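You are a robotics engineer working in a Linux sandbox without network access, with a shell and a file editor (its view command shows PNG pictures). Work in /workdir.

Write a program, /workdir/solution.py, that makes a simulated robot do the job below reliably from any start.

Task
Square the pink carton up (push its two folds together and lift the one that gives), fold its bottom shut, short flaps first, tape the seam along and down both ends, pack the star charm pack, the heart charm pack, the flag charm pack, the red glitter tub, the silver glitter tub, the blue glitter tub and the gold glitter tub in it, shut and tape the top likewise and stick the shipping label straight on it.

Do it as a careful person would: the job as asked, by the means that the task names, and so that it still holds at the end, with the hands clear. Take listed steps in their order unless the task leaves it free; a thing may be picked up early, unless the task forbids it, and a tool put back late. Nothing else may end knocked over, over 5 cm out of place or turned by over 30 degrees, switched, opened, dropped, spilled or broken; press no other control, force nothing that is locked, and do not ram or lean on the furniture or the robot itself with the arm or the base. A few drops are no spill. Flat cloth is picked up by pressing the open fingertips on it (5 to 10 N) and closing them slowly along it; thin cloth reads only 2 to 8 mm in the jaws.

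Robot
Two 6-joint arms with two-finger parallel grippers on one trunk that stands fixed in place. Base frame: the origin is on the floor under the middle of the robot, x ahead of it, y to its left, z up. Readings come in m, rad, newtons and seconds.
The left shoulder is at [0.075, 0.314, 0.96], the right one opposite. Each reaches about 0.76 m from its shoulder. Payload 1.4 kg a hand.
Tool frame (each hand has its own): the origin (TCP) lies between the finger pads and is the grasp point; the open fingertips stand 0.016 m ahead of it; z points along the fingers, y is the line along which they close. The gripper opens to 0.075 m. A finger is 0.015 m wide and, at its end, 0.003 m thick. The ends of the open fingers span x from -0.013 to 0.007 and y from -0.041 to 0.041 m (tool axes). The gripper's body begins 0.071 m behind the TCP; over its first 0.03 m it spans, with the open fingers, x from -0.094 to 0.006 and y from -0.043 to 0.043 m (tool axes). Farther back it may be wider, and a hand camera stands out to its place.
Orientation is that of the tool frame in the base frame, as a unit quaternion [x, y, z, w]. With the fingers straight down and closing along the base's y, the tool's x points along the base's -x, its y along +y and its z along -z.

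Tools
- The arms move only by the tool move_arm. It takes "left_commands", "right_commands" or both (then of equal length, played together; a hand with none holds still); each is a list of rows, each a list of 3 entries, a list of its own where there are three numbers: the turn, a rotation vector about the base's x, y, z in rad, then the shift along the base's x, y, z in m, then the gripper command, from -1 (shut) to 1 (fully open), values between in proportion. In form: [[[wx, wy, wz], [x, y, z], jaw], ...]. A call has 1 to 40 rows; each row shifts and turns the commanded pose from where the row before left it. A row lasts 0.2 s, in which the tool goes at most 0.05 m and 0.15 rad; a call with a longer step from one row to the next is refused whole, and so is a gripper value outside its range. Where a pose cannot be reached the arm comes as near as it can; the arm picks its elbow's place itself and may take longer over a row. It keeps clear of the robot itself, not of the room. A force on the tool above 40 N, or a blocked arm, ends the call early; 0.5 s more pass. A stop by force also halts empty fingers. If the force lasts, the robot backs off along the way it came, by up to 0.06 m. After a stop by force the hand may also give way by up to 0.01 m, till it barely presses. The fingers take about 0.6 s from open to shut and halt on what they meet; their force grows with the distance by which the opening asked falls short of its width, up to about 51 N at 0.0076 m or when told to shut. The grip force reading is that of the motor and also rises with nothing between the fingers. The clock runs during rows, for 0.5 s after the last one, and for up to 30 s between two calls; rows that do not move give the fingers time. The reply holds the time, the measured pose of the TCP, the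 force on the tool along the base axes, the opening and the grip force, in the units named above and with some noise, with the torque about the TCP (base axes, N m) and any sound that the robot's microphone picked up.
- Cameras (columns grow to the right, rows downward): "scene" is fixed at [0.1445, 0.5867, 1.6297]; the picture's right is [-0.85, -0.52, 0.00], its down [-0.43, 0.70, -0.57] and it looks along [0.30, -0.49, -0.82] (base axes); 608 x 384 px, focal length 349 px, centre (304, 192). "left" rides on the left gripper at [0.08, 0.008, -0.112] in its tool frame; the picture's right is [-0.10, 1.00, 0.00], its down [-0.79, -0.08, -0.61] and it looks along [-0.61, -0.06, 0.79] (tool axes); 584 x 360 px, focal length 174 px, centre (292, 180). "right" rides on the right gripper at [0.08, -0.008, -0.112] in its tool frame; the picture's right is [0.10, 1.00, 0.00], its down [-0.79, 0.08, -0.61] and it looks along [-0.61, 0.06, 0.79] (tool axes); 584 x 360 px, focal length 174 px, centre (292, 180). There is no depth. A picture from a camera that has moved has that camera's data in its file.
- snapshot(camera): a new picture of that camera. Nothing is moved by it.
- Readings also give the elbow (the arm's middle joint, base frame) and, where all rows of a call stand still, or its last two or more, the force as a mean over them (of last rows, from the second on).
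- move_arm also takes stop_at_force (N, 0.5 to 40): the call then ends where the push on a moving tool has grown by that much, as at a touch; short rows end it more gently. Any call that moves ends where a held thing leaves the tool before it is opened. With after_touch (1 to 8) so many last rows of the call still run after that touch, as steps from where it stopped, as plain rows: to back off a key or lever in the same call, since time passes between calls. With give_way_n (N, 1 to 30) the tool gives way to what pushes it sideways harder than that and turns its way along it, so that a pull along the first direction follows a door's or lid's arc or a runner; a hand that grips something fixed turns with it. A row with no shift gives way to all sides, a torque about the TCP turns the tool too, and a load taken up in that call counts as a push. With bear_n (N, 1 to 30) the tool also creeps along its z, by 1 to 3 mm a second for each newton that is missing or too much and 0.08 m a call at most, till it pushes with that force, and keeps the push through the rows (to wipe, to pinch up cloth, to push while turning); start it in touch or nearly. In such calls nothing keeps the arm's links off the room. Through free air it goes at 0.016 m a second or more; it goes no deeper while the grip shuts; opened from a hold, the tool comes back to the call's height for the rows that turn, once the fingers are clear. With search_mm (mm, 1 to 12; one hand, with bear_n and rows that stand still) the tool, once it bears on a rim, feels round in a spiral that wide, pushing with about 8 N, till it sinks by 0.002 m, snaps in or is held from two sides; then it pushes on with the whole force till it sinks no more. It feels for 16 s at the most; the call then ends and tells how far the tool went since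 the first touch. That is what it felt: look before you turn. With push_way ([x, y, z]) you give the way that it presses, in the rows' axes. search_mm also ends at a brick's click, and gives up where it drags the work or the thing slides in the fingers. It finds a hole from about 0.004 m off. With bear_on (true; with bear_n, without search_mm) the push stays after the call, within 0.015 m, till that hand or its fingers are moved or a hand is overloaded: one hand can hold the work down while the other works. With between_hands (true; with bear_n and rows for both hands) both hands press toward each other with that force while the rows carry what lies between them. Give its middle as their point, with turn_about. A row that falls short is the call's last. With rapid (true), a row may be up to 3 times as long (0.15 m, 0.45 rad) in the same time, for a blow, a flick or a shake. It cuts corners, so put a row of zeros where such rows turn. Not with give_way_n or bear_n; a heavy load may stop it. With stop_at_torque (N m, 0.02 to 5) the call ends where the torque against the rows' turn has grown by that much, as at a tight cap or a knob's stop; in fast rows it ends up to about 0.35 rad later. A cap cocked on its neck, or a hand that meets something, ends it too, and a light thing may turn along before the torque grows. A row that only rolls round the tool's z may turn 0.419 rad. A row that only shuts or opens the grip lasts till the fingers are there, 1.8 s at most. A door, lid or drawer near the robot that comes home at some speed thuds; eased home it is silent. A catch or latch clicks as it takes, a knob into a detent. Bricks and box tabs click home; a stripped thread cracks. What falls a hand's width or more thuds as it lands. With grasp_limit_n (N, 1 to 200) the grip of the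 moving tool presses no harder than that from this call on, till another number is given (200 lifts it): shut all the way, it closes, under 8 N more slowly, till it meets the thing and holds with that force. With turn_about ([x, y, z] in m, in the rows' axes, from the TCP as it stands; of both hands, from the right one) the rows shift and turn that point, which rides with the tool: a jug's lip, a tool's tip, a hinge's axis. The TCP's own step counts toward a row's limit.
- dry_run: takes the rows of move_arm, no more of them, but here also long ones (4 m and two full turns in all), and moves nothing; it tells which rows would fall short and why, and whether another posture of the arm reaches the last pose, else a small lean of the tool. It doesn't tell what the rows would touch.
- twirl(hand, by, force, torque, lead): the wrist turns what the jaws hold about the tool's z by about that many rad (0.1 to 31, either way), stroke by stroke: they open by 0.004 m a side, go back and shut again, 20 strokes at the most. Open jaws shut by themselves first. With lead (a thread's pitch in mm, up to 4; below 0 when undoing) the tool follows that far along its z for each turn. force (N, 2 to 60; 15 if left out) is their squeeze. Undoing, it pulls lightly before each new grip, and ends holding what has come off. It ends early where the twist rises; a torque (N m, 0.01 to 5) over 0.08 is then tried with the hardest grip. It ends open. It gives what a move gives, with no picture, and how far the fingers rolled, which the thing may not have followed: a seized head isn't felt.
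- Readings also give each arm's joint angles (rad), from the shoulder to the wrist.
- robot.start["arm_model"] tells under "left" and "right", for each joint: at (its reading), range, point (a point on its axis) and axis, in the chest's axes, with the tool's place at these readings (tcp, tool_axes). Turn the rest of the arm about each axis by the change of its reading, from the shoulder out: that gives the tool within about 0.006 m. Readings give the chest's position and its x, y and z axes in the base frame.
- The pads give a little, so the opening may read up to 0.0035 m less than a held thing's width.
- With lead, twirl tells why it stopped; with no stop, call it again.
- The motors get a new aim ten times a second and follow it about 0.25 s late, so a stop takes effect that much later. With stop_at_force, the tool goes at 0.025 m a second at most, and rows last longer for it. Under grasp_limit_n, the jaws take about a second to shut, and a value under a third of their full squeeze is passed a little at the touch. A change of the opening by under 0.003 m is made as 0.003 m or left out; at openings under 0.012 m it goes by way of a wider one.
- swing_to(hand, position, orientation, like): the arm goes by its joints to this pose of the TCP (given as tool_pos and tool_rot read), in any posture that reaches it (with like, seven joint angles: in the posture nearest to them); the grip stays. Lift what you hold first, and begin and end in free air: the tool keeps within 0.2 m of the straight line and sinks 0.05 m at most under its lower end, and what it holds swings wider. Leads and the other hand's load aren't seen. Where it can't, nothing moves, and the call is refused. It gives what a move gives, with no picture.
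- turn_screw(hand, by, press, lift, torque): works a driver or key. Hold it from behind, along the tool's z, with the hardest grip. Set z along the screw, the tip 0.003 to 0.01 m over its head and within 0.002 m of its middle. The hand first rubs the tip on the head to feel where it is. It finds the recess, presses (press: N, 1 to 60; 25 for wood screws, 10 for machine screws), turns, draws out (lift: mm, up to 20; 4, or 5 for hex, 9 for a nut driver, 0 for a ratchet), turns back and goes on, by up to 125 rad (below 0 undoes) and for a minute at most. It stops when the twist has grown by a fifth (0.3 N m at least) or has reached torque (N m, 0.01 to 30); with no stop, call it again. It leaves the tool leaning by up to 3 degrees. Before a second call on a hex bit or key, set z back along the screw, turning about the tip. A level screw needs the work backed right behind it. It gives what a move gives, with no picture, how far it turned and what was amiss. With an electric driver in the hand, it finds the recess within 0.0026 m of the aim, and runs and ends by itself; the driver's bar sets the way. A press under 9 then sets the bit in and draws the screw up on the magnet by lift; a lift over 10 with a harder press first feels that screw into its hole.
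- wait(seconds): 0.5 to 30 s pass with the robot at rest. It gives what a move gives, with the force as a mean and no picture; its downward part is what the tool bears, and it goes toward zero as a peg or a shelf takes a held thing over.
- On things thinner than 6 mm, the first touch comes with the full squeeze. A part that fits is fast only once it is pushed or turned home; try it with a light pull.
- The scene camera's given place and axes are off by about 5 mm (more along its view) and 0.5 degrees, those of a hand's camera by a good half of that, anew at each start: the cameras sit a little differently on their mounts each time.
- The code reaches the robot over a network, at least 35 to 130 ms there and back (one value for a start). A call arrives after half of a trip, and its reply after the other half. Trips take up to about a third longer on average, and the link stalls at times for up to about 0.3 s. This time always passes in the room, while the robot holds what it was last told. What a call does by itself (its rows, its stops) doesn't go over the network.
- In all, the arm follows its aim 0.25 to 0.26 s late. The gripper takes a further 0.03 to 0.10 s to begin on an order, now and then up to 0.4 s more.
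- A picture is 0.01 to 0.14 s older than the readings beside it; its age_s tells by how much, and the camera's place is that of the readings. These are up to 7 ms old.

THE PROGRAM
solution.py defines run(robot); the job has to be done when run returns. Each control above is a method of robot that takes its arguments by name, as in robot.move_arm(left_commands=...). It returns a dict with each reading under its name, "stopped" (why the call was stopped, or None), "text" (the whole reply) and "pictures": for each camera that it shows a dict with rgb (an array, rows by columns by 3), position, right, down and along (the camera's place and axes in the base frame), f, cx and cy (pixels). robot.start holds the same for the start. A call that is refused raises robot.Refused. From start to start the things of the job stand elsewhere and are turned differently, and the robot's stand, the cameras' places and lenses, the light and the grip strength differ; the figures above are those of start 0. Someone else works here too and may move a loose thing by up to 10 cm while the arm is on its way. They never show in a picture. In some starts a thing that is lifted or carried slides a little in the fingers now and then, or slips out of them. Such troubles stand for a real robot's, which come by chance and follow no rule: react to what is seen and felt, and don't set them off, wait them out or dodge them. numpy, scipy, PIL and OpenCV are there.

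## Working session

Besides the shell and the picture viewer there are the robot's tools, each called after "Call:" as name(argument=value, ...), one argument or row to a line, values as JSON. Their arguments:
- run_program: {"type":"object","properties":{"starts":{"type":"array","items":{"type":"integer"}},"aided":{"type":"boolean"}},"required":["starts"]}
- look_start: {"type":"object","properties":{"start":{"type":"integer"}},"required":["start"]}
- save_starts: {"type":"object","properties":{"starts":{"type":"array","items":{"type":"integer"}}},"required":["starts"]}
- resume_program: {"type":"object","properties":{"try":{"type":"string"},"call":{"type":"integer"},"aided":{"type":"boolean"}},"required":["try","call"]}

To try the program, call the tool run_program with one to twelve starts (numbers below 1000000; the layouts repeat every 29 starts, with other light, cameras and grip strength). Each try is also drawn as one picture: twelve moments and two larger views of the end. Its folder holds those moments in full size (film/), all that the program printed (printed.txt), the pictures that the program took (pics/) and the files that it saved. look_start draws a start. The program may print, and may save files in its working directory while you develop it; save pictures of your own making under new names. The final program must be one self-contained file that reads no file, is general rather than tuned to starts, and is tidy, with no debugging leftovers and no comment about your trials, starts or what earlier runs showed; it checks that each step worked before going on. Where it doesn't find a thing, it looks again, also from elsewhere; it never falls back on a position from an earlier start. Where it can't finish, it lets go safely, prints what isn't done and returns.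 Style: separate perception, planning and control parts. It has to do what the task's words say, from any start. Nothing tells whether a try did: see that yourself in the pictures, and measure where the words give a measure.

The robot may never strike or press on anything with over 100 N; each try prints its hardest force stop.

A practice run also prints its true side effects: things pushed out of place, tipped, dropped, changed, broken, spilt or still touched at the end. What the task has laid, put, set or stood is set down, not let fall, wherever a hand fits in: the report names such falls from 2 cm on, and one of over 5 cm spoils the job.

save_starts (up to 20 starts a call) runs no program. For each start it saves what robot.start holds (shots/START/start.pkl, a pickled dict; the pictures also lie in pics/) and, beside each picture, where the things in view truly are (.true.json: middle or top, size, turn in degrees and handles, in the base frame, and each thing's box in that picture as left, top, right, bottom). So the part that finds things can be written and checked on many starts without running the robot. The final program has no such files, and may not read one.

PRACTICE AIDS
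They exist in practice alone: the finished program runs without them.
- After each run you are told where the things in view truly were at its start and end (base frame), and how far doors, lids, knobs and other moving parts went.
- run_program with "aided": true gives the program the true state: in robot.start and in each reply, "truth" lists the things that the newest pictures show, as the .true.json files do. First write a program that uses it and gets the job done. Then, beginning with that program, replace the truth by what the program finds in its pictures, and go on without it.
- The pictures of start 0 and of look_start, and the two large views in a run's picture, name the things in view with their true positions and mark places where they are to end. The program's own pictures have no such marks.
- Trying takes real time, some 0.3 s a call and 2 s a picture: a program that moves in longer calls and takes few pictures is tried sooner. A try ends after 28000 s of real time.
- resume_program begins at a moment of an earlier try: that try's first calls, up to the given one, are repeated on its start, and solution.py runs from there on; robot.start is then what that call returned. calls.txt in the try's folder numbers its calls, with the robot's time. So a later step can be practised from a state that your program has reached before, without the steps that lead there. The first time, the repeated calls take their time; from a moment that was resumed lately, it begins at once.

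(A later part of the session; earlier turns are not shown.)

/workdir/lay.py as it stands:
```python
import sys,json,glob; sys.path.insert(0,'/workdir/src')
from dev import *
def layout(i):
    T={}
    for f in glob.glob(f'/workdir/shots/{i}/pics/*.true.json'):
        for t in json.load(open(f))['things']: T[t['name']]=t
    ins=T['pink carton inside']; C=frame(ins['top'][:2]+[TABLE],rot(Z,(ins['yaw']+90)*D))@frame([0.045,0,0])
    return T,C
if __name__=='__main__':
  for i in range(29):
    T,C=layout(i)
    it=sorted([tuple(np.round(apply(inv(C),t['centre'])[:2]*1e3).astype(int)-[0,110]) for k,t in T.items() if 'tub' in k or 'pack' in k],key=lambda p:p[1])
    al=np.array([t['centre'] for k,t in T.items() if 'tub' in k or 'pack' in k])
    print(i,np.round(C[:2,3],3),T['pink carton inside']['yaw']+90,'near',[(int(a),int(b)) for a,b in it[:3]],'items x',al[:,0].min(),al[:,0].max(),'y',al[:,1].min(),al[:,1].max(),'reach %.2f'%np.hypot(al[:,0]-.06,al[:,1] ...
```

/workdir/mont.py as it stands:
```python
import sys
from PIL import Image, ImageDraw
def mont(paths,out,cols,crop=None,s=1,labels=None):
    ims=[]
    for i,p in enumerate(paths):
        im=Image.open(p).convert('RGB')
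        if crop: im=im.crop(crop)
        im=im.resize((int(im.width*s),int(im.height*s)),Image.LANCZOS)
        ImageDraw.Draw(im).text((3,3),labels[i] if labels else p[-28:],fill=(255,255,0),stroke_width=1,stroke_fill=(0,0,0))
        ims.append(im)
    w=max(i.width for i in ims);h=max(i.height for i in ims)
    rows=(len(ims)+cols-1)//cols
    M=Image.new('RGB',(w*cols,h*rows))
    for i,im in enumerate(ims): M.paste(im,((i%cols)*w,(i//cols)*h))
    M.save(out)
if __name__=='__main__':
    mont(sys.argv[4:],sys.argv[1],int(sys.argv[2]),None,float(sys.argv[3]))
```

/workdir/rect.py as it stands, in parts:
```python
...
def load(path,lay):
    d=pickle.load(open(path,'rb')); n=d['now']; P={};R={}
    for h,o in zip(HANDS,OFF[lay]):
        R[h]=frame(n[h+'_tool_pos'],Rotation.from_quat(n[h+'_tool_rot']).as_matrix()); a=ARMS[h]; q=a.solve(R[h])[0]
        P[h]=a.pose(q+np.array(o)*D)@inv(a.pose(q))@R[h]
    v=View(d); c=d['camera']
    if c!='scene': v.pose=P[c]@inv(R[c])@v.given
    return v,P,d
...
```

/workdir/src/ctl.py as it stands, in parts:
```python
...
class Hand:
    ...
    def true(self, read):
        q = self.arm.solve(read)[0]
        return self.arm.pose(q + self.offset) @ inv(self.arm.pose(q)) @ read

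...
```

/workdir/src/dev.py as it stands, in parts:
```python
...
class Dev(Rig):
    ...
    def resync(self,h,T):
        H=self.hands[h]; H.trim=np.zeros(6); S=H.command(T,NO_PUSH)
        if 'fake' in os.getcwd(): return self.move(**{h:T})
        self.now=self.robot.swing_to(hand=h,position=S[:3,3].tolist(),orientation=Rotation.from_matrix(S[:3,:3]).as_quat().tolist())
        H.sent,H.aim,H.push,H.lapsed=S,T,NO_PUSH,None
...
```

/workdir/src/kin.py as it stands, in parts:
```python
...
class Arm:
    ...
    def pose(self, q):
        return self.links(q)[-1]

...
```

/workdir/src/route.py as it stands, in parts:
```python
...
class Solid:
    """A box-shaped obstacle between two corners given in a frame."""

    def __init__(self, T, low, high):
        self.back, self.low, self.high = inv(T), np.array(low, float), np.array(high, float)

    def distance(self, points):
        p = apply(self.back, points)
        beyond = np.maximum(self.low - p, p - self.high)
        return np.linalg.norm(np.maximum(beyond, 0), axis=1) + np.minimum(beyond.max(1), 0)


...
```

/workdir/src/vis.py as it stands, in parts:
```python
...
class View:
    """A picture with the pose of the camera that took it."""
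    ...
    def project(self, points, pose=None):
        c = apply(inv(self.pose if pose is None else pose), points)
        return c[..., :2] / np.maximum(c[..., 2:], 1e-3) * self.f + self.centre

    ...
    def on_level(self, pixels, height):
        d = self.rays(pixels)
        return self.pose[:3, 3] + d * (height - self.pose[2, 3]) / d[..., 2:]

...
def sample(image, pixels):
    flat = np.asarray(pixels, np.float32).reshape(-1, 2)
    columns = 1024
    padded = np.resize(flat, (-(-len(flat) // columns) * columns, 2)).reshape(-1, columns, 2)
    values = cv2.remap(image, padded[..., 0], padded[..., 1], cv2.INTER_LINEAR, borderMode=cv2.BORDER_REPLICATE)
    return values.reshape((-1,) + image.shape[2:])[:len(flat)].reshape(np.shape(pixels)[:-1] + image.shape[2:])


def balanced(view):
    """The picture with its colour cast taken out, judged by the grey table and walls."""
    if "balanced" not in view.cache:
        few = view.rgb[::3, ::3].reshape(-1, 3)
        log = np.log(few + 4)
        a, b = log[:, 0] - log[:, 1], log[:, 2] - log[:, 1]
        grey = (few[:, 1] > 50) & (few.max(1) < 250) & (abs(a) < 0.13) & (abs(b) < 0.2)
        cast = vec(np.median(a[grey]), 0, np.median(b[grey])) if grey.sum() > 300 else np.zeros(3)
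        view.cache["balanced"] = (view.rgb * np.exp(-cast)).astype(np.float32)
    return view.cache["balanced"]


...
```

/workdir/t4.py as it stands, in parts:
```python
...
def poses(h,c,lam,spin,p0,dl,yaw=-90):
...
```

```bash
cd /workdir; cat top.py | head -30; python3 mont.py v/a.png 3 0.8 shots/{1,4,9,14,20,27}/pics/000_scene.png; python3 lay.py | cut -c1-170
```

```text
import sys,pickle; sys.path.insert(0,'/workdir/src')
from dev import *; from vis import *; from lay import layout
from PIL import Image,ImageDraw
def top(i,cam,res=0.003):
    s=pickle.load(open(f'shots/{i}/start.pkl','rb')); v=View(s['pictures'][cam])
    xs=np.arange(0.9,0.1,-res); ys=np.arange(0.55,-0.8,-res); gy,gx=np.meshgrid(ys,xs)
    im=Image.fromarray(np.clip(sample(v.rgb,v.project(np.dstack([gx,gy,gx*0+TABLE]))),0,255).astype(np.uint8)); d=ImageDraw.Draw(im)
    for x in np.arange(0.2,0.9,0.1):
        for y in np.arange(-0.7,0.51,0.1): u,w=(0.55-y)/res,(0.9-x)/res; d.ellipse([u-1,w-1,u+1,w+1],fill=(0,255,0) if abs(y)>.01 and abs(x-.5)>.01 else (255,0,0))
    d.text((2,2),str(i),fill=(255,255,0),stroke_width=1,stroke_fill=(0,0,0)); return im
if __name__=='__main__':
    ims=[top(int(i),'scene') for i in sys.argv[1:]]; w,h=ims[0].size; M=Image.new('RGB',(4*w,h*((len(ims)+3)//4)))
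    for k,im in enumerate(ims): M.paste(im,(k%4*w,k//4*h))
    M.save('v/a.png')
0 [ 0.515 -0.09 ] -5.0 near [(-144, 55), (-21, 59), (-115, 133)] items x 0.386 0.627 y 0.08 0.288 reach 0.57
1 [ 0.525 -0.235] 0.0 near [(59, 57), (-50, 85), (-142, 143)] items x 0.383 0.621 y -0.068 0.154 reach 0.64
2 [ 0.425 -0.185] 0.0 near [(106, 32), (-27, 66), (-117, 86)] items x 0.278 0.531 y -0.043 0.175 reach 0.58
3 [ 0.437 -0.142] -1.0 near [(17, 54), (-48, 100), (-113, 103)] items x 0.306 0.475 y 0.022 0.259 reach 0.48
4 [ 0.457 -0.23 ] -19.0 near [(-200, -105), (-208, -15), (-22, 57)] items x 0.269 0.501 y -0.16 0.13 reach 0.56
5 [ 0.504 -0.208] 11.0 near [(-115, 41), (39, 54), (-56, 96)] items x 0.362 0.593 y -0.082 0.221 reach 0.56
6 [ 0.425 -0.185] 0.0 near [(-160, 31), (32, 53), (48, 123)] items x 0.265 0.552 y -0.044 0.169 reach 0.51
7 [ 0.336 -0.263] 15.0 near [(202, -54), (100, 57), (203, 69)] items x 0.324 0.517 y -0.157 0.215 reach 0.65
8 [ 0.485 -0.244] 7.0 near [(181, 20), (210, 106), (-5, 109)] items x 0.449 0.667 y -0.092 0.213 reach 0.71
9 [ 0.495 -0.134] 3.0 near [(-77, 50), (63, 66), (-83, 131)] items x 0.371 0.57 y 0.022 0.234 reach 0.55
10 [ 0.525 -0.135] 0.0 near [(-137, 67), (-26, 74), (83, 89)] items x 0.388 0.662 y 0.042 0.222 reach 0.61
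11 [ 0.478 -0.187] 4.0 near [(-59, 69), (57, 118), (-109, 148)] items x 0.351 0.613 y -0.012 0.187 reach 0.57
12 [ 0.443 -0.226] 3.0 near [(-63, 85), (110, 99), (-117, 183)] items x 0.311 0.542 y -0.034 0.233 reach 0.57
13 [ 0.534 -0.14 ] 0.0 near [(-27, 58), (62, 66), (104, 156)] items x 0.451 0.638 y 0.028 0.317 reach 0.60
14 [ 0.548 -0.272] -13.0 near [(25, 77), (-172, 79), (-106, 121)] items x 0.412 0.614 y -0.095 0.131 reach 0.68
15 [ 0.444 -0.239] 2.0 near [(-31, 60), (125, 121), (31, 131)] items x 0.385 0.6 y -0.071 0.121 reach 0.59
16 [ 0.552 -0.21 ] -9.0 near [(-185, -36), (-86, 95), (23, 105)] items x 0.37 0.615 y -0.108 0.204 reach 0.63
17 [ 0.45  -0.149] 13.0 near [(145, 74), (21, 75), (-74, 140)] items x 0.322 0.556 y 0.036 0.275 reach 0.54
18 [ 0.405 -0.113] 3.0 near [(-24, 64), (130, 110), (52, 117)] items x 0.337 0.604 y 0.06 0.268 reach 0.54
19 [ 0.522 -0.22 ] 7.0 near [(-148, 3), (31, 62), (-56, 62)] items x 0.361 0.6 y -0.125 0.128 reach 0.58
20 [ 0.536 -0.273] 3.0 near [(60, 81), (-29, 115), (-110, 167)] items x 0.402 0.719 y -0.079 0.197 reach 0.69
21 [ 0.495 -0.222] 6.0 near [(86, 52), (-39, 69), (-19, 149)] items x 0.437 0.645 y -0.052 0.196 reach 0.61
22 [ 0.498 -0.149] 0.0 near [(-146, 42), (-69, 51), (49, 54)] items x 0.352 0.583 y 0.003 0.231 reach 0.56
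23 [ 0.528 -0.268] 4.0 near [(64, 118), (-31, 142), (-86, 211)] items x 0.401 0.706 y -0.036 0.179 reach 0.67
24 [ 0.504 -0.235] -2.0 near [(180, 27), (-43, 55), (-2, 129)] items x 0.467 0.689 y -0.104 0.197 reach 0.75
25 [ 0.432 -0.277] -7.0 near [(-165, 54), (-178, 118), (68, 150)] items x 0.283 0.546 y -0.095 0.148 reach 0.57
26 [ 0.423 -0.237] -5.0 near [(-50, 53), (59, 83), (-109, 159)] items x 0.338 0.538 y -0.07 0.181 reach 0.56
27 [ 0.51  -0.171] 0.0 near [(135, 54), (-27, 91), (149, 140)] items x 0.447 0.675 y -0.007 0.244 reach 0.66
28 [ 0.401 -0.202] 17.0 near [(206, 69), (16, 85), (131, 108)] items x 0.341 0.546 y -0.011 0.167 reach 0.56
```

View /workdir/v/a.png

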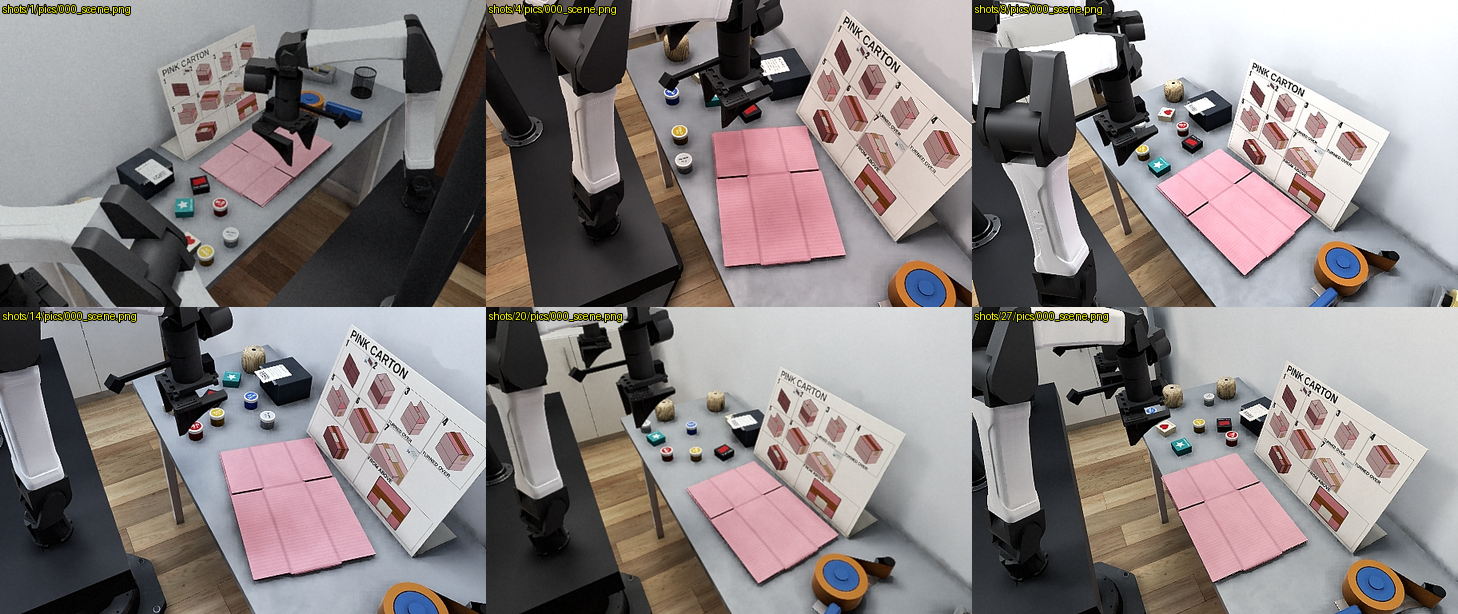

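```bash
cd /workdir; python3 top.py 4 7 8 14 16 19 24 28
```

```text
(no output)
```

View /workdir/v/a.png

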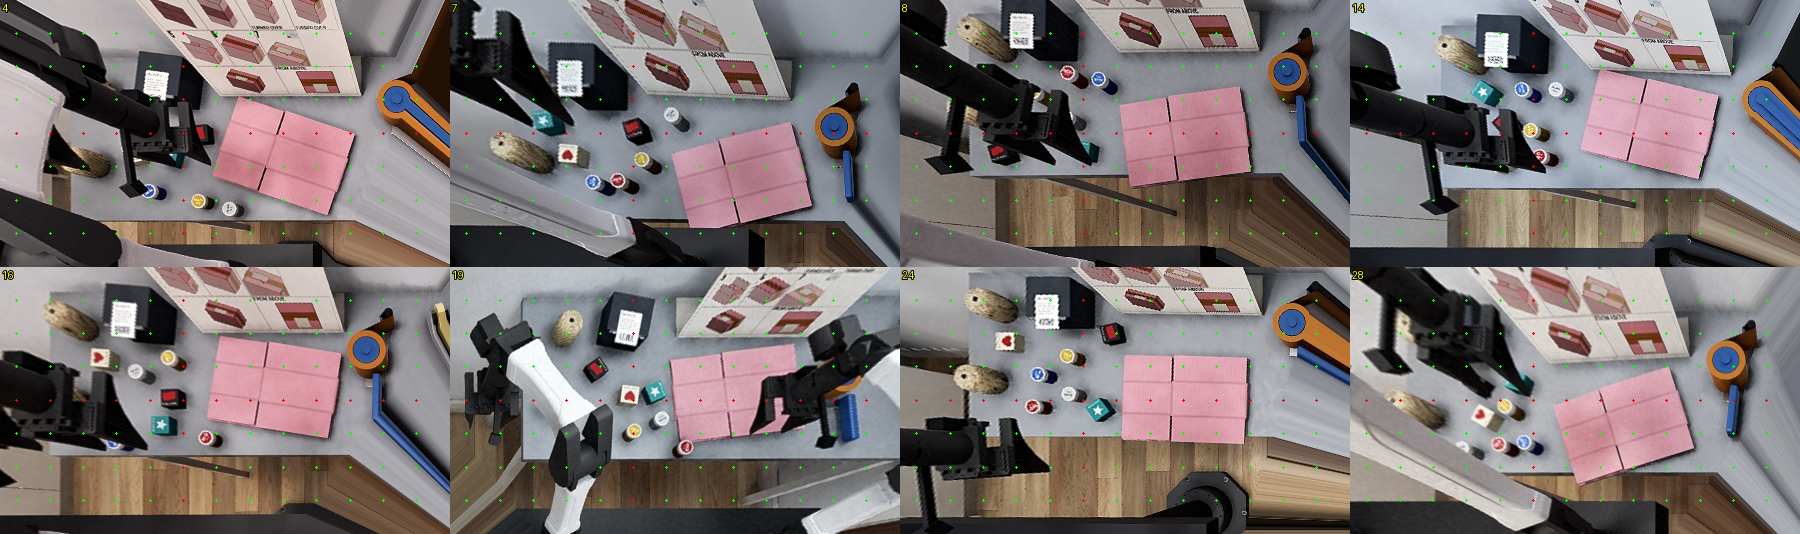

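```bash
cd /workdir; cat > t6.py <<'E'
import sys,pickle,json; sys.path.insert(0,'/workdir/src')
from dev import *; from vis import *; from PIL import Image
names=['star charm pack','heart charm pack','flag charm pack','red glitter tub','silver glitter tub','blue glitter tub','gold glitter tub']
rows={n:[] for n in names}
for i in range(29):
    s=pickle.load(open(f'shots/{i}/start.pkl','rb'))
    for cam in ('left','right','scene'):
        v=View(s['pictures'][cam])
        for t in json.load(open(f'shots/{i}/pics/000_{cam}.true.json'))['things']:
            if t['name'] in rows:
                b=t['box']; c=v.on_level([(b[0]+b[2])/2,(b[1]+b[3])/2],t['centre'][2]); c[2]=t['foot_top_z'][1]
                g=np.linspace(-0.05,0.05,96); gx,gy=np.meshgrid(-g,-g,indexing='ij')
                d=np.linalg.norm(v.pose[:3,3]-c); el=(v.pose[2,3]-c[2])/d
                rows[t['name']].append((-el*v.f/d,sample(v.rgb,v.project(c+np.dstack([gx,gy,0*gx])))))
M=np.vstack([np.hstack([p for _,p in sorted(rows[n],key=lambda r:r[0])[:32:2]]) for n in names])
Image.fromarray(M.clip(0,255).astype(np.uint8)).save('v/a.png')
E
python3 t6.py; python3 mont.py v/b.png 3 0.9 shots/{1,9,20}/pics/000_right.png
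```

```text
Traceback (most recent call last):
  File "/workdir/t6.py", line 11, in <module>
    b=t['box']; c=v.on_level([(b[0]+b[2])/2,(b[1]+b[3])/2],t['centre'][2]); c[2]=t['foot_top_z'][1]
      ~^^^^^^^
KeyError: 'box'
```

View /workdir/v/a.png

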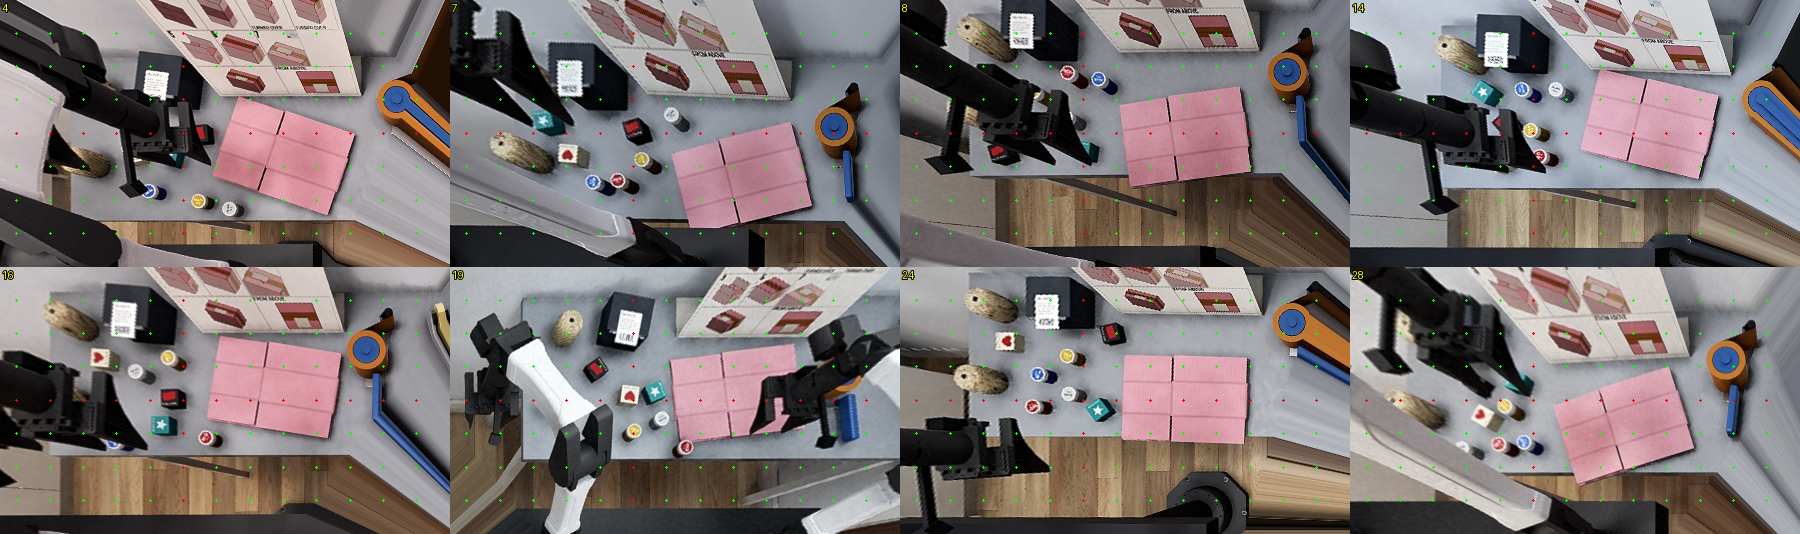

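View /workdir/v/b.png

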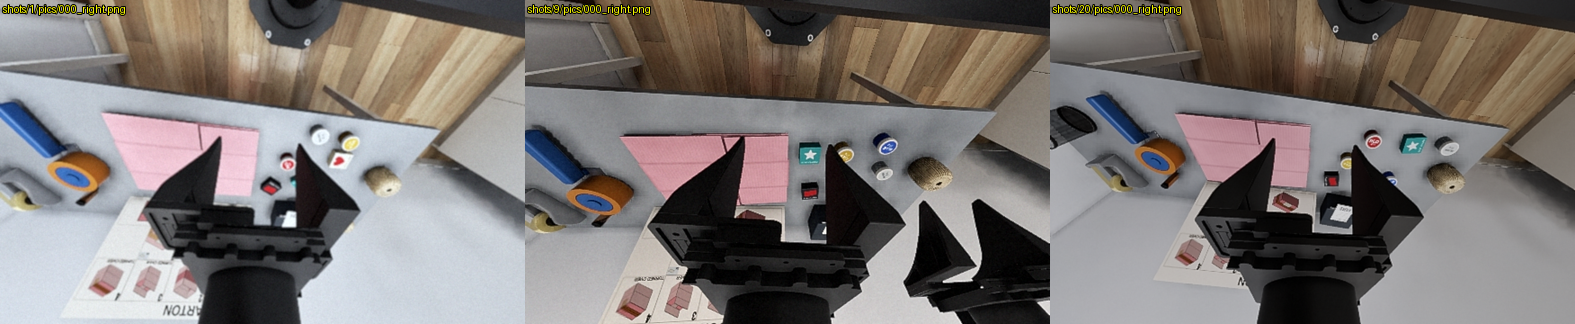

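```bash
cd /workdir; python3 -c "
import json
print(json.load(open('shots/6/pics/000_right.true.json'))['things'][1])"; sed -i "s/b=t\['box'\]/b=[v_ for k_,v_ in t.items() if 'box' in k_ or 'pict' in k_ or 'pix' in k_][0]/" t6.py; python3 t6.py
```

```text
{'name': 'star charm pack', 'centre': [0.478, 0.131, 0.753], 'size': [0.05, 0.05, 0.026], 'yaw': -69.0, 'tilt': 0, 'foot_top_z': [0.74, 0.766], 'box': [399, 168, 430, 195]}Traceback (most recent call last):
  File "/workdir/t6.py", line 11, in <module>
    b=[v_ for k_,v_ in t.items() if 'box' in k_ or 'pict' in k_ or 'pix' in k_][0]; c=v.on_level([(b[0]+b[2])/2,(b[1]+b[3])/2],t['centre'][2]); c[2]=t['foot_top_z'][1]
      ~~~~~~~~~~~~~~~~~~~~~~~~~~~~~~~~~~~~~~~~~~~~~~~~~~~~~~~~~~~~~~~~~~~~~~~~~^^^
IndexError: list index out of range
```

View /workdir/v/a.png

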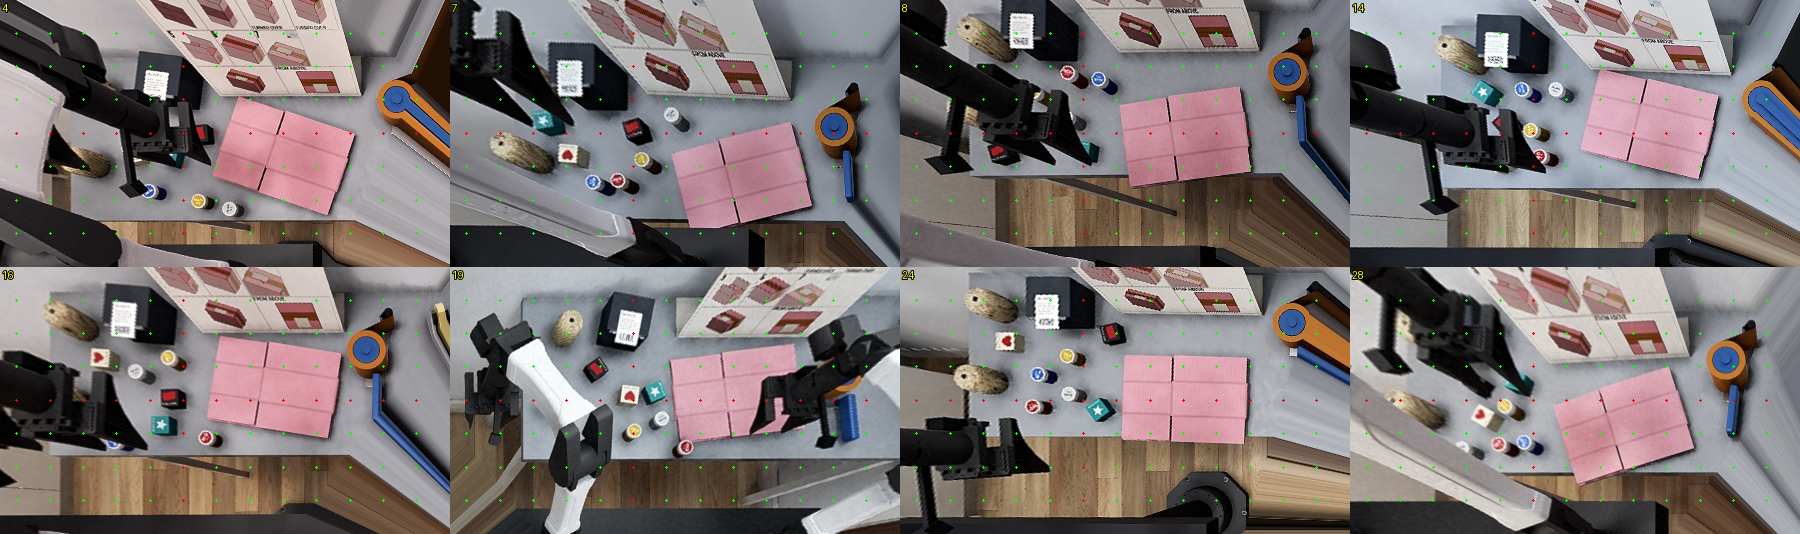

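```bash
cd /workdir; rm v/a.png; sed -i "s/if t\['name'\] in rows:/if t['name'] in rows and 'box' in t:/" t6.py; python3 t6.py
```

```text
(no output)
```

View /workdir/v/a.png

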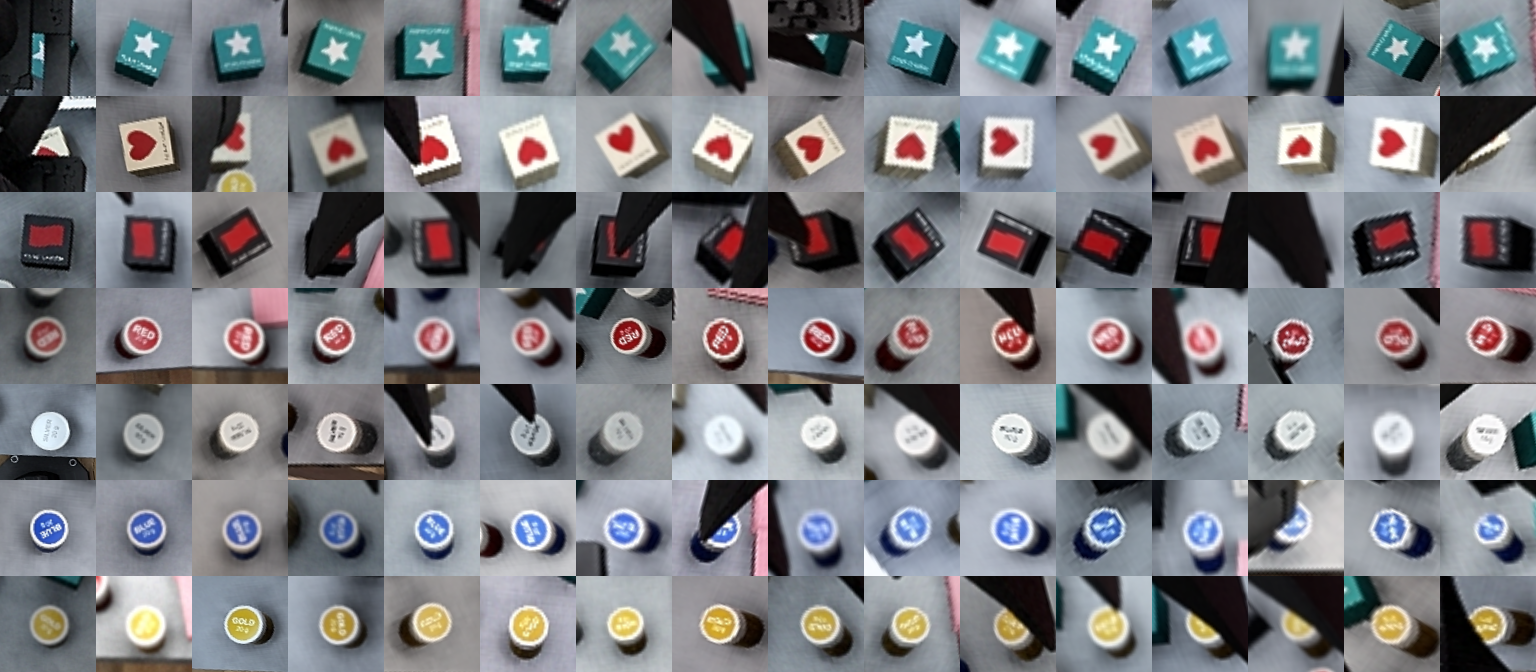

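```bash
cd /workdir
mkdir -p prog; cat > prog/a_geometry.py <<'E'
"""Squares up a flat carton, tapes its bottom, packs it, tapes its top and labels it, with two soft arms."""
import itertools
import re
from dataclasses import dataclass, replace

import cv2
import numpy as np

# ---------------------------------------------------------------------------------------------------------------------
# Geometry and kinematics. Lengths are in metres; angles are in degrees, except joint values and rotation vectors.
# ---------------------------------------------------------------------------------------------------------------------

HANDS = ("left", "right")
SIDE = {"left": 1.0, "right": -1.0}
OTHER = {"left": "right", "right": "left"}
X, Y, Z = np.eye(3)
DOWN = np.diag([-1.0, 1.0, -1.0])
TABLE = 0.74


def vec(*values):
    return np.array(values, float)


def unit(v):
    return np.asarray(v, float) / np.linalg.norm(v)


def sin(angle):
    return np.sin(np.radians(angle))


def cos(angle):
    return np.cos(np.radians(angle))


def bearing(v):
    return np.degrees(np.arctan2(v[1], v[0]))


def wrap(angle, period=360.0):
    return (angle + period / 2) % period - period / 2


def matrix(turn):
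    return cv2.Rodrigues(np.asarray(turn, float))[0]


def rot(axis, angle):
    return matrix(np.asarray(axis, float) * np.radians(angle))


def rotvec(R):
    skew = vec(R[2, 1] - R[1, 2], R[0, 2] - R[2, 0], R[1, 0] - R[0, 1]) / 2
    return skew if np.trace(R) > 2.9999 else cv2.Rodrigues(np.ascontiguousarray(R))[0].ravel()


def frame(p=(0, 0, 0), R=None):
    T = np.eye(4)
    T[:3, 3] = p
    if R is not None:
        T[:3, :3] = R
    return T


def twist(values):
    """The small displacement given by a shift and a rotation vector."""
    return frame(values[:3], matrix(values[3:]))


def upright(place, yaw, height=TABLE):
    return frame((place[0], place[1], height), rot(Z, yaw))


def inv(T):
    return frame(-T[:3, :3].T @ T[:3, 3], T[:3, :3].T)


def apply(T, points):
    return np.asarray(points, float) @ T[:3, :3].T + T[:3, 3]


def shifted(T, shift):
    return frame(T[:3, 3] + shift, T[:3, :3])


def axes(z, x=None, y=None):
    """The orientation with its z exactly and its x or y as nearly as given."""
    z = unit(z)
    x = np.cross(y, z) if x is None else np.asarray(x, float)
    x = unit(x - np.dot(x, z) * z)
    return np.column_stack([x, np.cross(z, x), z])


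def pointing(yaw=0.0, pitch=0.0, roll=0.0, spin=0.0):
    """A tool's orientation: pitched forward from straight down, leant to the left by roll, turned to a yaw."""
    return rot(Z, yaw) @ rot(Y, -pitch) @ rot(X, roll) @ DOWN @ rot(Z, spin)


def blend(A, B, s):
    return frame(A[:3, 3] + s * (B[:3, 3] - A[:3, 3]), matrix(s * rotvec(B[:3, :3] @ A[:3, :3].T)) @ A[:3, :3])


def gap(A, B):
    """Distance and angle (rad) between two poses."""
    return np.linalg.norm(B[:3, 3] - A[:3, 3]), np.linalg.norm(rotvec(B[:3, :3] @ A[:3, :3].T))


def block(low, high):
    return np.array(list(itertools.product(*zip(low, high))), float)


def drum(centre, radius, low, high, corners=24):
    around = np.linspace(0, 360, corners, endpoint=False)
    return np.array([(centre[0] + radius * cos(a), centre[1] + radius * sin(a), z) for z in (low, high) for a in around])


class Arm:
    """Closed-form kinematics of one arm; joint values as the robot reads them, without the fixed third."""

    LOW = vec(-2.583, -1.536, 0.035, -1.536, 0.035, -2.059)
    HIGH = vec(3.019, 2.059, 3.054, 1.536, 3.107, 2.059)
    UPPER, FORE, FORE_TILT = 0.264, np.hypot(0.245, 0.06), np.arctan2(0.06, 0.245)
    WRIST, TCP = 0.074, vec(0.044, 0.0, 0.1663)
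    STIFFNESS = vec(320, 320, 320, 16, 14, 10.5)
    EFFORT = vec(7, 7, 7, 2.2, 1.8, 0.8)
    AHEAD = np.array([[0.0, 0, 1], [0, 1, 0], [-1, 0, 0]])

    def __init__(self, hand):
        self.sign = -SIDE[hand]
        self.base = vec(0.06, 0.3 * SIDE[hand], 0.96)

    def links(self, q):
        """Shoulder, elbow, wrist pitch and wrist centre points, and the tool's pose."""
        R = matrix(Z * self.sign * q[0])
        shoulder = self.base + R @ (0.02 * X)
        R = R @ matrix(Y * q[1])
        elbow = shoulder + R @ (self.UPPER * Z)
        R = R @ matrix(Y * (q[2] - np.pi / 2))
        pitch = elbow + R @ vec(0.245, 0, 0.06)
        R = R @ matrix(Y * q[3])
        centre = pitch + R @ (self.WRIST * X)
        R = R @ matrix(Z * self.sign * (np.pi / 2 - q[4])) @ matrix(X * self.sign * q[5]) @ self.AHEAD
        return shoulder, elbow, pitch, centre, frame(centre + R @ self.TCP, R)

    def pose(self, q):
        return self.links(q)[-1]

    def jacobian(self, q):
        T, columns = self.pose(q), []
        for step in 1e-5 * np.eye(6):
            U = self.pose(q + step)
            columns.append(np.r_[U[:3, 3] - T[:3, 3], rotvec(U[:3, :3] @ T[:3, :3].T)])
        return np.array(columns).T / 1e-5

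    def solve(self, T):
        """Joint values for a pose and the least room (rad) they have to their ends; negative if out of reach."""
        R = T[:3, :3]
        w = T[:3, 3] - R @ self.TCP - self.base
        heading = np.arctan2(w[1], w[0])
        M = matrix(-heading * Z) @ R @ self.AHEAD.T
        pitch = np.arctan2(-M[2, 0], M[0, 0])
        yaw = np.arcsin(min(1.0, max(-1.0, M[1, 0])))
        roll = np.arctan2(-M[1, 2], M[1, 1])
        if pitch < -np.pi / 2:
            pitch += 2 * np.pi
        r = np.hypot(w[0], w[1]) - 0.02 - self.WRIST * np.cos(pitch)
        h = w[2] + self.WRIST * np.sin(pitch)
        cosine = (r * r + h * h - self.UPPER ** 2 - self.FORE ** 2) / (2 * self.UPPER * self.FORE)
        bend = np.arccos(min(1.0, max(-1.0, cosine)))
        q2 = np.arctan2(r, h) - np.arctan2(self.FORE * np.sin(bend), self.UPPER + self.FORE * np.cos(bend))
        q3 = bend + self.FORE_TILT
        q = vec(self.sign * heading, q2, q3, pitch - q2 - q3 + np.pi / 2, np.pi / 2 - self.sign * yaw, self.sign * roll)
        room = min((q - self.LOW).min(), (self.HIGH - q).min(), bend - 0.1)
        return q, (room if cosine < 1 else 0.9 - cosine)

    def displaced(self, T, change):
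        """The pose that the tool has when the joints differ by this much from those that give T."""
        q = self.solve(T)[0]
        return self.pose(q + change) @ inv(self.pose(q)) @ T


ARMS = {hand: Arm(hand) for hand in HANDS}
E
cat > prog/b_things.py <<'E'
from a_geometry import *

# ---------------------------------------------------------------------------------------------------------------------
# Models of the robot's hands and of the things of the job
# ---------------------------------------------------------------------------------------------------------------------

TIP = vec(0.0, 0.0, 0.016)
TIP_CORNERS = block((-0.008, -0.003, 0.016), (0.007, 0.003, 0.016))[::2]
HAND_BALLS = np.array([(-0.035, 0.0, -0.052, 0.036), (-0.044, 0.0, -0.1, 0.052), (-0.044, 0.0, -0.14, 0.045),
                       (0.03, 0.0, -0.125, 0.022), (0.085, 0.0, -0.12, 0.028)])
FINGER_BALLS = np.array([(-0.002, 0.002, 0.009, 0.008), (-0.008, 0.005, -0.008, 0.014), (-0.02, 0.006, -0.03, 0.023)])


def balls(hand, q, opening, load=()):
    """Spheres (x, y, z, radius) that wrap a forearm, its hand and what it carries."""
    _, elbow, pitch, centre, T = ARMS[hand].links(q)
    fingers = [(FINGER_BALLS + [0, opening / 2, 0, 0]) * [1, side, 1, 1] for side in (1, -1)]
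    local = np.vstack([HAND_BALLS, *fingers, np.reshape(load, (-1, 4))])
    arm = [[*(elbow + s * (pitch - elbow)), 0.045] for s in np.linspace(0, 1, 5)] + [[*centre, 0.045]]
    return np.vstack([np.column_stack([apply(T, local[:, :3]), local[:, 3]]), arm])


def finger_parts(opening, depth):
    """The two fingers from their tips back to this depth, in the tool's frame."""
    tip = block((-0.008, 0, 0.016), (0.007, 0.0025, 0.016))
    root = block((max(-0.008 - 0.93 * depth, -0.094), 0, 0.016 - depth), (0.007, 0.0025 + 0.27 * depth, 0.016 - depth))
    return [(np.vstack([tip, root]) + [0, opening / 2, 0]) * [1, side, 1] for side in (1, -1)]


def hand_parts(opening):
    return finger_parts(opening, 0.08) + [block((-0.094, -0.05, -0.1), (0.006, 0.05, -0.062)),
                                          block((-0.075, -0.03, -0.16), (-0.013, 0.03, -0.1))]


class Solid:
    """A box-shaped obstacle between two corners given in a frame."""

    def __init__(self, T, low, high):
        self.pose, self.back, self.low, self.high = T, inv(T), np.array(low, float), np.array(high, float)

    def corners(self):
        return apply(self.pose, block(self.low, self.high))

    def distance(self, points):
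        p = apply(self.back, points)
        beyond = np.maximum(self.low - p, p - self.high)
        return np.linalg.norm(np.maximum(beyond, 0), axis=-1) + np.minimum(beyond.max(-1), 0)


LONG, SHORT, WALL, FLAP, BOARD = 0.2237, 0.153, 0.102, 0.076, 0.0037
SIDES = ("left", "right", "near", "far")


@dataclass(frozen=True)
class Carton:
    """The carton. Its frame lies in the rim of the end being worked on, x along the long walls, z out of that end.

    Standing, that end is up and `place` is under its middle; lying, it faces the robot at a yaw of -90 and `place`
    is the middle of the lower wall. `lean` is how far the short walls are from square, nearly 90 when it is flat.
    """

    place: tuple
    yaw: float
    lean: float = 0.0
    standing: bool = True
    floored: bool = False
    flaps: tuple = (0.0, 0.0, 0.0, 0.0)

    def folded(self, **angles):
        return replace(self, flaps=tuple(angles.get(side, angle) for side, angle in zip(SIDES, self.flaps)))

    def angle(self, side):
        return self.flaps[SIDES.index(side)]

    def across(self):
        return vec(sin(self.lean), cos(self.lean), 0)

    def depth(self):
        return WALL + (BOARD / 2 if self.floored else FLAP)

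    def frame(self):
        if self.standing:
            return upright(self.place, self.yaw, TABLE + self.depth())
        lower = upright(self.place, self.yaw, TABLE + BOARD / 2) @ frame(R=rot(X, 90))
        return lower @ frame(self.across() * SHORT / 2 + Z * WALL / 2 + Y * BOARD / 2 * sin(self.lean) ** 8)

    def hinge(self, side):
        """The frame of a wall's upper hinge in the carton's own: y out of the wall, z along the open flap."""
        sign = 1 if side in ("left", "far") else -1
        layer = BOARD / 2 * sin(self.lean) ** 8
        if side in ("left", "right"):
            return frame(sign * (self.across() * SHORT / 2 + layer * Y), axes(Z, y=sign * Y))
        normal = sign * np.cross(self.across(), Z)
        return frame(sign * LONG / 2 * X + layer * normal - 0.004 * Z, axes(Z, y=normal))

    def flap(self, side, angle=None):
        """The frame of a flap folded inward by an angle: y out of its outer face, z from its hinge to its edge."""
        return self.frame() @ self.hinge(side) @ frame(R=rot(X, self.angle(side) if angle is None else angle))

    def parts(self):
        """The corners of the walls, of the flaps at the working end and of those at the other, four of each."""
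        walls, upper, lower, whole = [], [], [], self.frame()
        for side, angle in zip(SIDES, self.flaps):
            hinge = whole @ self.hinge(side)
            half, height = (LONG / 2, WALL) if side in ("left", "right") else (SHORT / 2, WALL - 0.008)
            flap = block((0.003 - half, -BOARD / 2, 0), (half - 0.003, BOARD / 2, FLAP))
            walls.append(apply(hinge, block((-half, -BOARD / 2, -height), (half, BOARD / 2, 0))))
            upper.append(apply(hinge @ frame(R=rot(X, angle)), flap))
            lower.append(apply(hinge @ frame(-height * Z, rot(X, 90 if self.floored else 180)), flap))
        return walls + upper + lower

    def solid(self):
        points = apply(inv(self.frame()), np.vstack(self.parts()))
        return Solid(self.frame(), points.min(0), points.max(0))
E
cat > prog/c_sight.py <<'E'
from b_things import *

# ---------------------------------------------------------------------------------------------------------------------
# Perception: pictures, and fitting the outlines of models to them
# ---------------------------------------------------------------------------------------------------------------------


def sample(image, pixels):
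    flat = np.asarray(pixels, np.float32).reshape(-1, 2).clip(-1e4, 1e4)
    padded = np.resize(flat, (-(-len(flat) // 1024) * 1024, 2)).reshape(-1, 1024, 2)
    values = cv2.remap(image, padded[..., 0], padded[..., 1], cv2.INTER_LINEAR, borderMode=cv2.BORDER_REPLICATE)
    return values.reshape((-1,) + image.shape[2:])[:len(flat)].reshape(np.shape(pixels)[:-1] + image.shape[2:])


def balanced(rgb):
    """The picture with its colour cast taken out, judged by the grey table and walls."""
    few = rgb[::3, ::3].reshape(-1, 3)
    log = np.log(few + 4)
    red, blue = log[:, 0] - log[:, 1], log[:, 2] - log[:, 1]
    grey = (few[:, 1] > 50) & (few.max(1) < 250) & (abs(red) < 0.13) & (abs(blue) < 0.2)
    cast = vec(np.median(red[grey]), 0, np.median(blue[grey])) if grey.sum() > 300 else np.zeros(3)
    return (rgb * np.exp(-cast)).astype(np.float32)


def camera_pose(picture):
    return frame(picture["position"], axes(picture["along"], x=picture["right"]))


class View:
    """A picture, the pose of the camera that took it, and which of its pixels the robot itself hides."""

    # Ranges of log(red / green) and log(blue / green), and a mix of the channels that steps across the colour's edge.
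    COLOURS = {"pink": ((0.15, 0.85), (-0.06, 0.35), (1.0, -1.8, 0.8)),
               "orange": ((0.3, 1.5), (-4.0, -0.55), (0.7, 0.3, -1.0)),
               "blue": ((-4.0, -0.25), (0.3, 3.0), (-1.0, 0.0, 1.0))}

    def __init__(self, camera, picture):
        self.camera, self.given = camera, camera_pose(picture)
        self.pose = self.given
        self.rgb = cv2.GaussianBlur(balanced(np.asarray(picture["rgb"], np.float32)), (0, 0), 0.6)
        self.f, self.centre = picture["f"], vec(picture["cx"] - 0.5, picture["cy"] - 0.5)
        self.clear = np.zeros(self.rgb.shape[:2], np.float32)
        self.clear[2:-2, 2:-2] = 1
        self.layers = {}

    def pixels(self, local):
        return local[..., :2] / np.maximum(local[..., 2:], 2e-3) * self.f + self.centre

    def project(self, points):
        return self.pixels(apply(inv(self.pose), points))

    def silhouette(self, parts):
        """The mask of convex parts, given in the camera's frame."""
        mask = np.zeros(self.rgb.shape[:2], np.uint8)
        for part in parts:
            if part[:, 2].max() > 0.01:
                hull = cv2.convexHull((self.pixels(part).clip(-2e4, 2e4) * 16).astype(np.int32))
                cv2.fillConvexPoly(mask, hull, 1, shift=4)
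        return mask

    def hide(self, parts, margin=4):
        mask = self.silhouette([apply(inv(self.pose), part) for part in parts])
        self.clear[cv2.dilate(mask, np.ones((2 * margin + 1,) * 2, np.uint8)) > 0] = 0

    def layer(self, colour):
        """Where a colour is, and a measure of it that changes linearly across an edge."""
        if colour not in self.layers:
            (red_low, red_high), (blue_low, blue_high), mix = self.COLOURS[colour]
            log = np.log(self.rgb + 4)
            red, blue = log[..., 0] - log[..., 1], log[..., 2] - log[..., 1]
            mask = (red > red_low) & (red < red_high) & (blue > blue_low) & (blue < blue_high) & (self.rgb.max(2) > 28)
            self.layers[colour] = mask.astype(np.float32), self.rgb @ np.float32(mix)
        return self.layers[colour]


def outline(view, parts, spacing=6.0):
    """Points on the joint outline of convex parts in the camera's frame: the two corners that each lies between,
    its share of the way from the first to the second, and the outward normal in the picture."""
    corners = np.vstack(parts)
    pixels, ends, shares, normals, first = view.pixels(corners), [], [], [], 0
    for part in parts:
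        if part[:, 2].min() > 0.01:
            hull = first + cv2.convexHull(np.float32(pixels[first:first + len(part)]), returnPoints=False).ravel()
            for a, b in zip(hull, np.roll(hull, -1)):
                along = pixels[b] - pixels[a]
                length = np.hypot(*along)
                count = min(int(length / spacing + 0.6), 60)
                ends += [(a, b)] * count
                shares += [(k + 0.5) / count for k in range(count)]
                normals += [(along[1] / length, -along[0] / length)] * count if count else []
        first += len(part)
    if not ends:
        return np.zeros((0, 2), int), np.zeros((0, 1)), np.zeros((0, 2))
    ends, shares, normals = np.array(ends), np.array(shares)[:, None], np.array(normals)
    at, covered = view.pixels(between(corners, ends, shares)), view.silhouette(parts).astype(np.float32)
    keep = (sample(view.clear, at) > 0.99) & (sample(covered, at + 1.5 * normals) + sample(covered, at + 4 * normals) < 0.6)
    return ends[keep], shares[keep], normals[keep]


def between(corners, ends, shares):
    return corners[..., ends[:, 0], :] * (1 - shares) + corners[..., ends[:, 1], :] * shares


def find_edges(view, colour, pixels, normals, reach):
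    """Offsets along the normals to where the colour ends, and which of them were found."""
    mask, amount = view.layer(colour)
    steps = np.arange(-reach - 3, reach + 3.01, 0.5)
    lines = pixels[:, None] + steps[None, :, None] * normals[:, None]
    inside, level, clear = sample(mask, lines) > 0.5, sample(amount, lines), sample(view.clear, lines) > 0.99
    slope = level[:, 5:-7] - level[:, 7:-5]
    fits = inside[:, :-12] & inside[:, 3:-9] & ~inside[:, 12:] & clear[:, :-12] & clear[:, 12:] & (slope > 2.0)
    fits &= (slope >= level[:, 4:-8] - level[:, 6:-6]) & (slope >= level[:, 6:-6] - level[:, 8:-4])
    score = np.where(fits, np.sqrt(abs(slope)) * np.exp(-0.5 * (steps[6:-6] / (0.7 * reach)) ** 2), 0)
    best, rows = score.argmax(1), np.arange(len(pixels))
    before, at, after = (level[rows, best + 5 + k] - level[rows, best + 7 + k] for k in (-1, 0, 1))
    fine = 0.5 * (before - after) / np.minimum(before - 2 * at + after, -1e-6)
    return steps[6:-6][best] + 0.5 * np.clip(fine, -1, 1), score[rows, best] > 0


@dataclass
class Fit:
    values: np.ndarray
    covariance: np.ndarray
    agreement: float
    count: int


def fit_outline(model, start, covariance, views, reaches, wobble=(0.001, 0.002)):
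    """Fits the values of a model to the outlines in several views, with a Gaussian prior.

    model(values) gives the convex parts by colour and the pose of each view's camera. Each camera may also be off by
    `wobble` (m, rad) on its own. `agreement` is the share of the visible outline that lies on an edge of its colour.
    """
    prior = np.linalg.inv(covariance)
    own_prior = np.diag(np.repeat(wobble, 3) ** -2.0)
    values, own = np.array(start, float), np.zeros((len(views), 6))
    for reach in reaches:
        tried = [model(values + step) for step in np.vstack([np.zeros(len(values)), 1e-5 * np.eye(len(values))])]
        hessian, gradient, systems, seen, met = prior.copy(), prior @ (start - values), [], 0, 0
        stacked = {colour: np.array([np.vstack(parts[colour]) for parts, _ in tried]) for colour in tried[0][0]}
        for index, view in enumerate(views):
            cameras = np.array([poses[index] for _, poses in tried]) @ twist(own[index])
            rows, errors = [np.zeros((0, len(values) + 6))], [np.zeros(0)]
            for colour, parts in tried[0][0].items():
                ends, shares, normals = outline(view, [apply(inv(cameras[0]), part) for part in parts])
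                if len(ends):
                    points = between((stacked[colour] - cameras[:, None, :3, 3]) @ cameras[:, :3, :3], ends, shares)
                    p = points[0]
                    offsets, found = find_edges(view, colour, view.pixels(p), normals, reach)
                    pull = np.column_stack([normals, -(normals * p[:, :2]).sum(1) / p[:, 2]]) * view.f / p[:, 2:]
                    slopes = ((points[1:] - p) * pull).sum(2).T / 1e-5
                    rows.append(np.hstack([slopes, -pull, np.cross(pull, p)])[found])
                    errors.append(offsets[found])
                    seen, met = seen + len(ends), met + (found & (abs(offsets) < 1.6)).sum()
            J, error = np.vstack(rows), np.concatenate(errors)
            weight = 1 / (1 + (error / (0.3 * reach)) ** 2) / (0.6 + 0.15 * reach) ** 2
            H, g = J.T @ (J * weight[:, None]), J.T @ (weight * error)
            solved = np.linalg.solve(H[-6:, -6:] + own_prior, np.column_stack([H[-6:, :-6], g[-6:] - own_prior @ own[index]]))
            hessian += H[:-6, :-6] - H[:-6, -6:] @ solved[:, :-1]
            gradient += g[:-6] - H[:-6, -6:] @ solved[:, -1]
            systems.append(solved)
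        step = np.linalg.solve(hessian, gradient)
        values = values + step
        own += np.array([solved[:, -1] - solved[:, :-1] @ step for solved in systems])
    return Fit(values, np.linalg.inv(hessian), met / max(seen, 1), int(met))
E
cat > t7.py <<'E'
import sys,pickle; sys.path.insert(0,'/workdir/prog')
from c_sight import *
from scipy.spatial.transform import Rotation
from PIL import Image
np.set_printoptions(precision=3,suppress=True,linewidth=200)
ims=[]; R=[]
for i in range(29):
    s=pickle.load(open(f'shots/{i}/start.pkl','rb'))
    for h in HANDS:
        v=View(h,s['pictures'][h]); T=frame(s[h+'_tool_pos'],Rotation.from_quat(s[h+'_tool_rot']).as_matrix()); M=inv(T)@v.given
        R.append([v.f,*v.centre,*M[:3,3]*1e3,s[h+'_width']*1e3])
        if i in (1,9,20) and h=='right':
            im=cv2.resize(np.uint8(v.rgb.clip(0,255)**0.6*9.1),None,fx=2,fy=2,interpolation=cv2.INTER_CUBIC)
            for p in hand_parts(0.075):
                px=v.project(apply(T,p)); cv2.polylines(im,[cv2.convexHull(np.int32((px*2+.5)*16))],True,(0,255,0),1,cv2.LINE_AA,4)
            ims.append(im[260:,290:880])
R=np.array(R); print(R[:8]); print(R[::2].std(0))
Image.fromarray(np.hstack(ims)).save('v/a.png')
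E
rm v/a.png; python3 t7.py
```

```text
[[ 173.7    291.5    179.5     79.777    8.016 -111.811   75.   ]
 [ 173.7    291.5    179.5     79.265   -7.822 -110.737   75.   ]
 [ 173.7    291.5    179.5     80.296    8.184 -111.736   75.   ]
 [ 173.7    291.5    179.5     82.764   -7.496 -109.632   75.   ]
 [ 173.7    291.5    179.5     80.894    8.039 -111.428   75.   ]
 [ 173.7    291.5    179.5     80.893   -7.587 -111.15    75.   ]
 [ 173.7    291.5    179.5     79.858    7.343 -112.074   75.   ]
 [ 173.7    291.5    179.5     79.465   -8.946 -110.987   75.   ]]
[0.    0.    0.    0.377 0.499 0.152 0.064]
```

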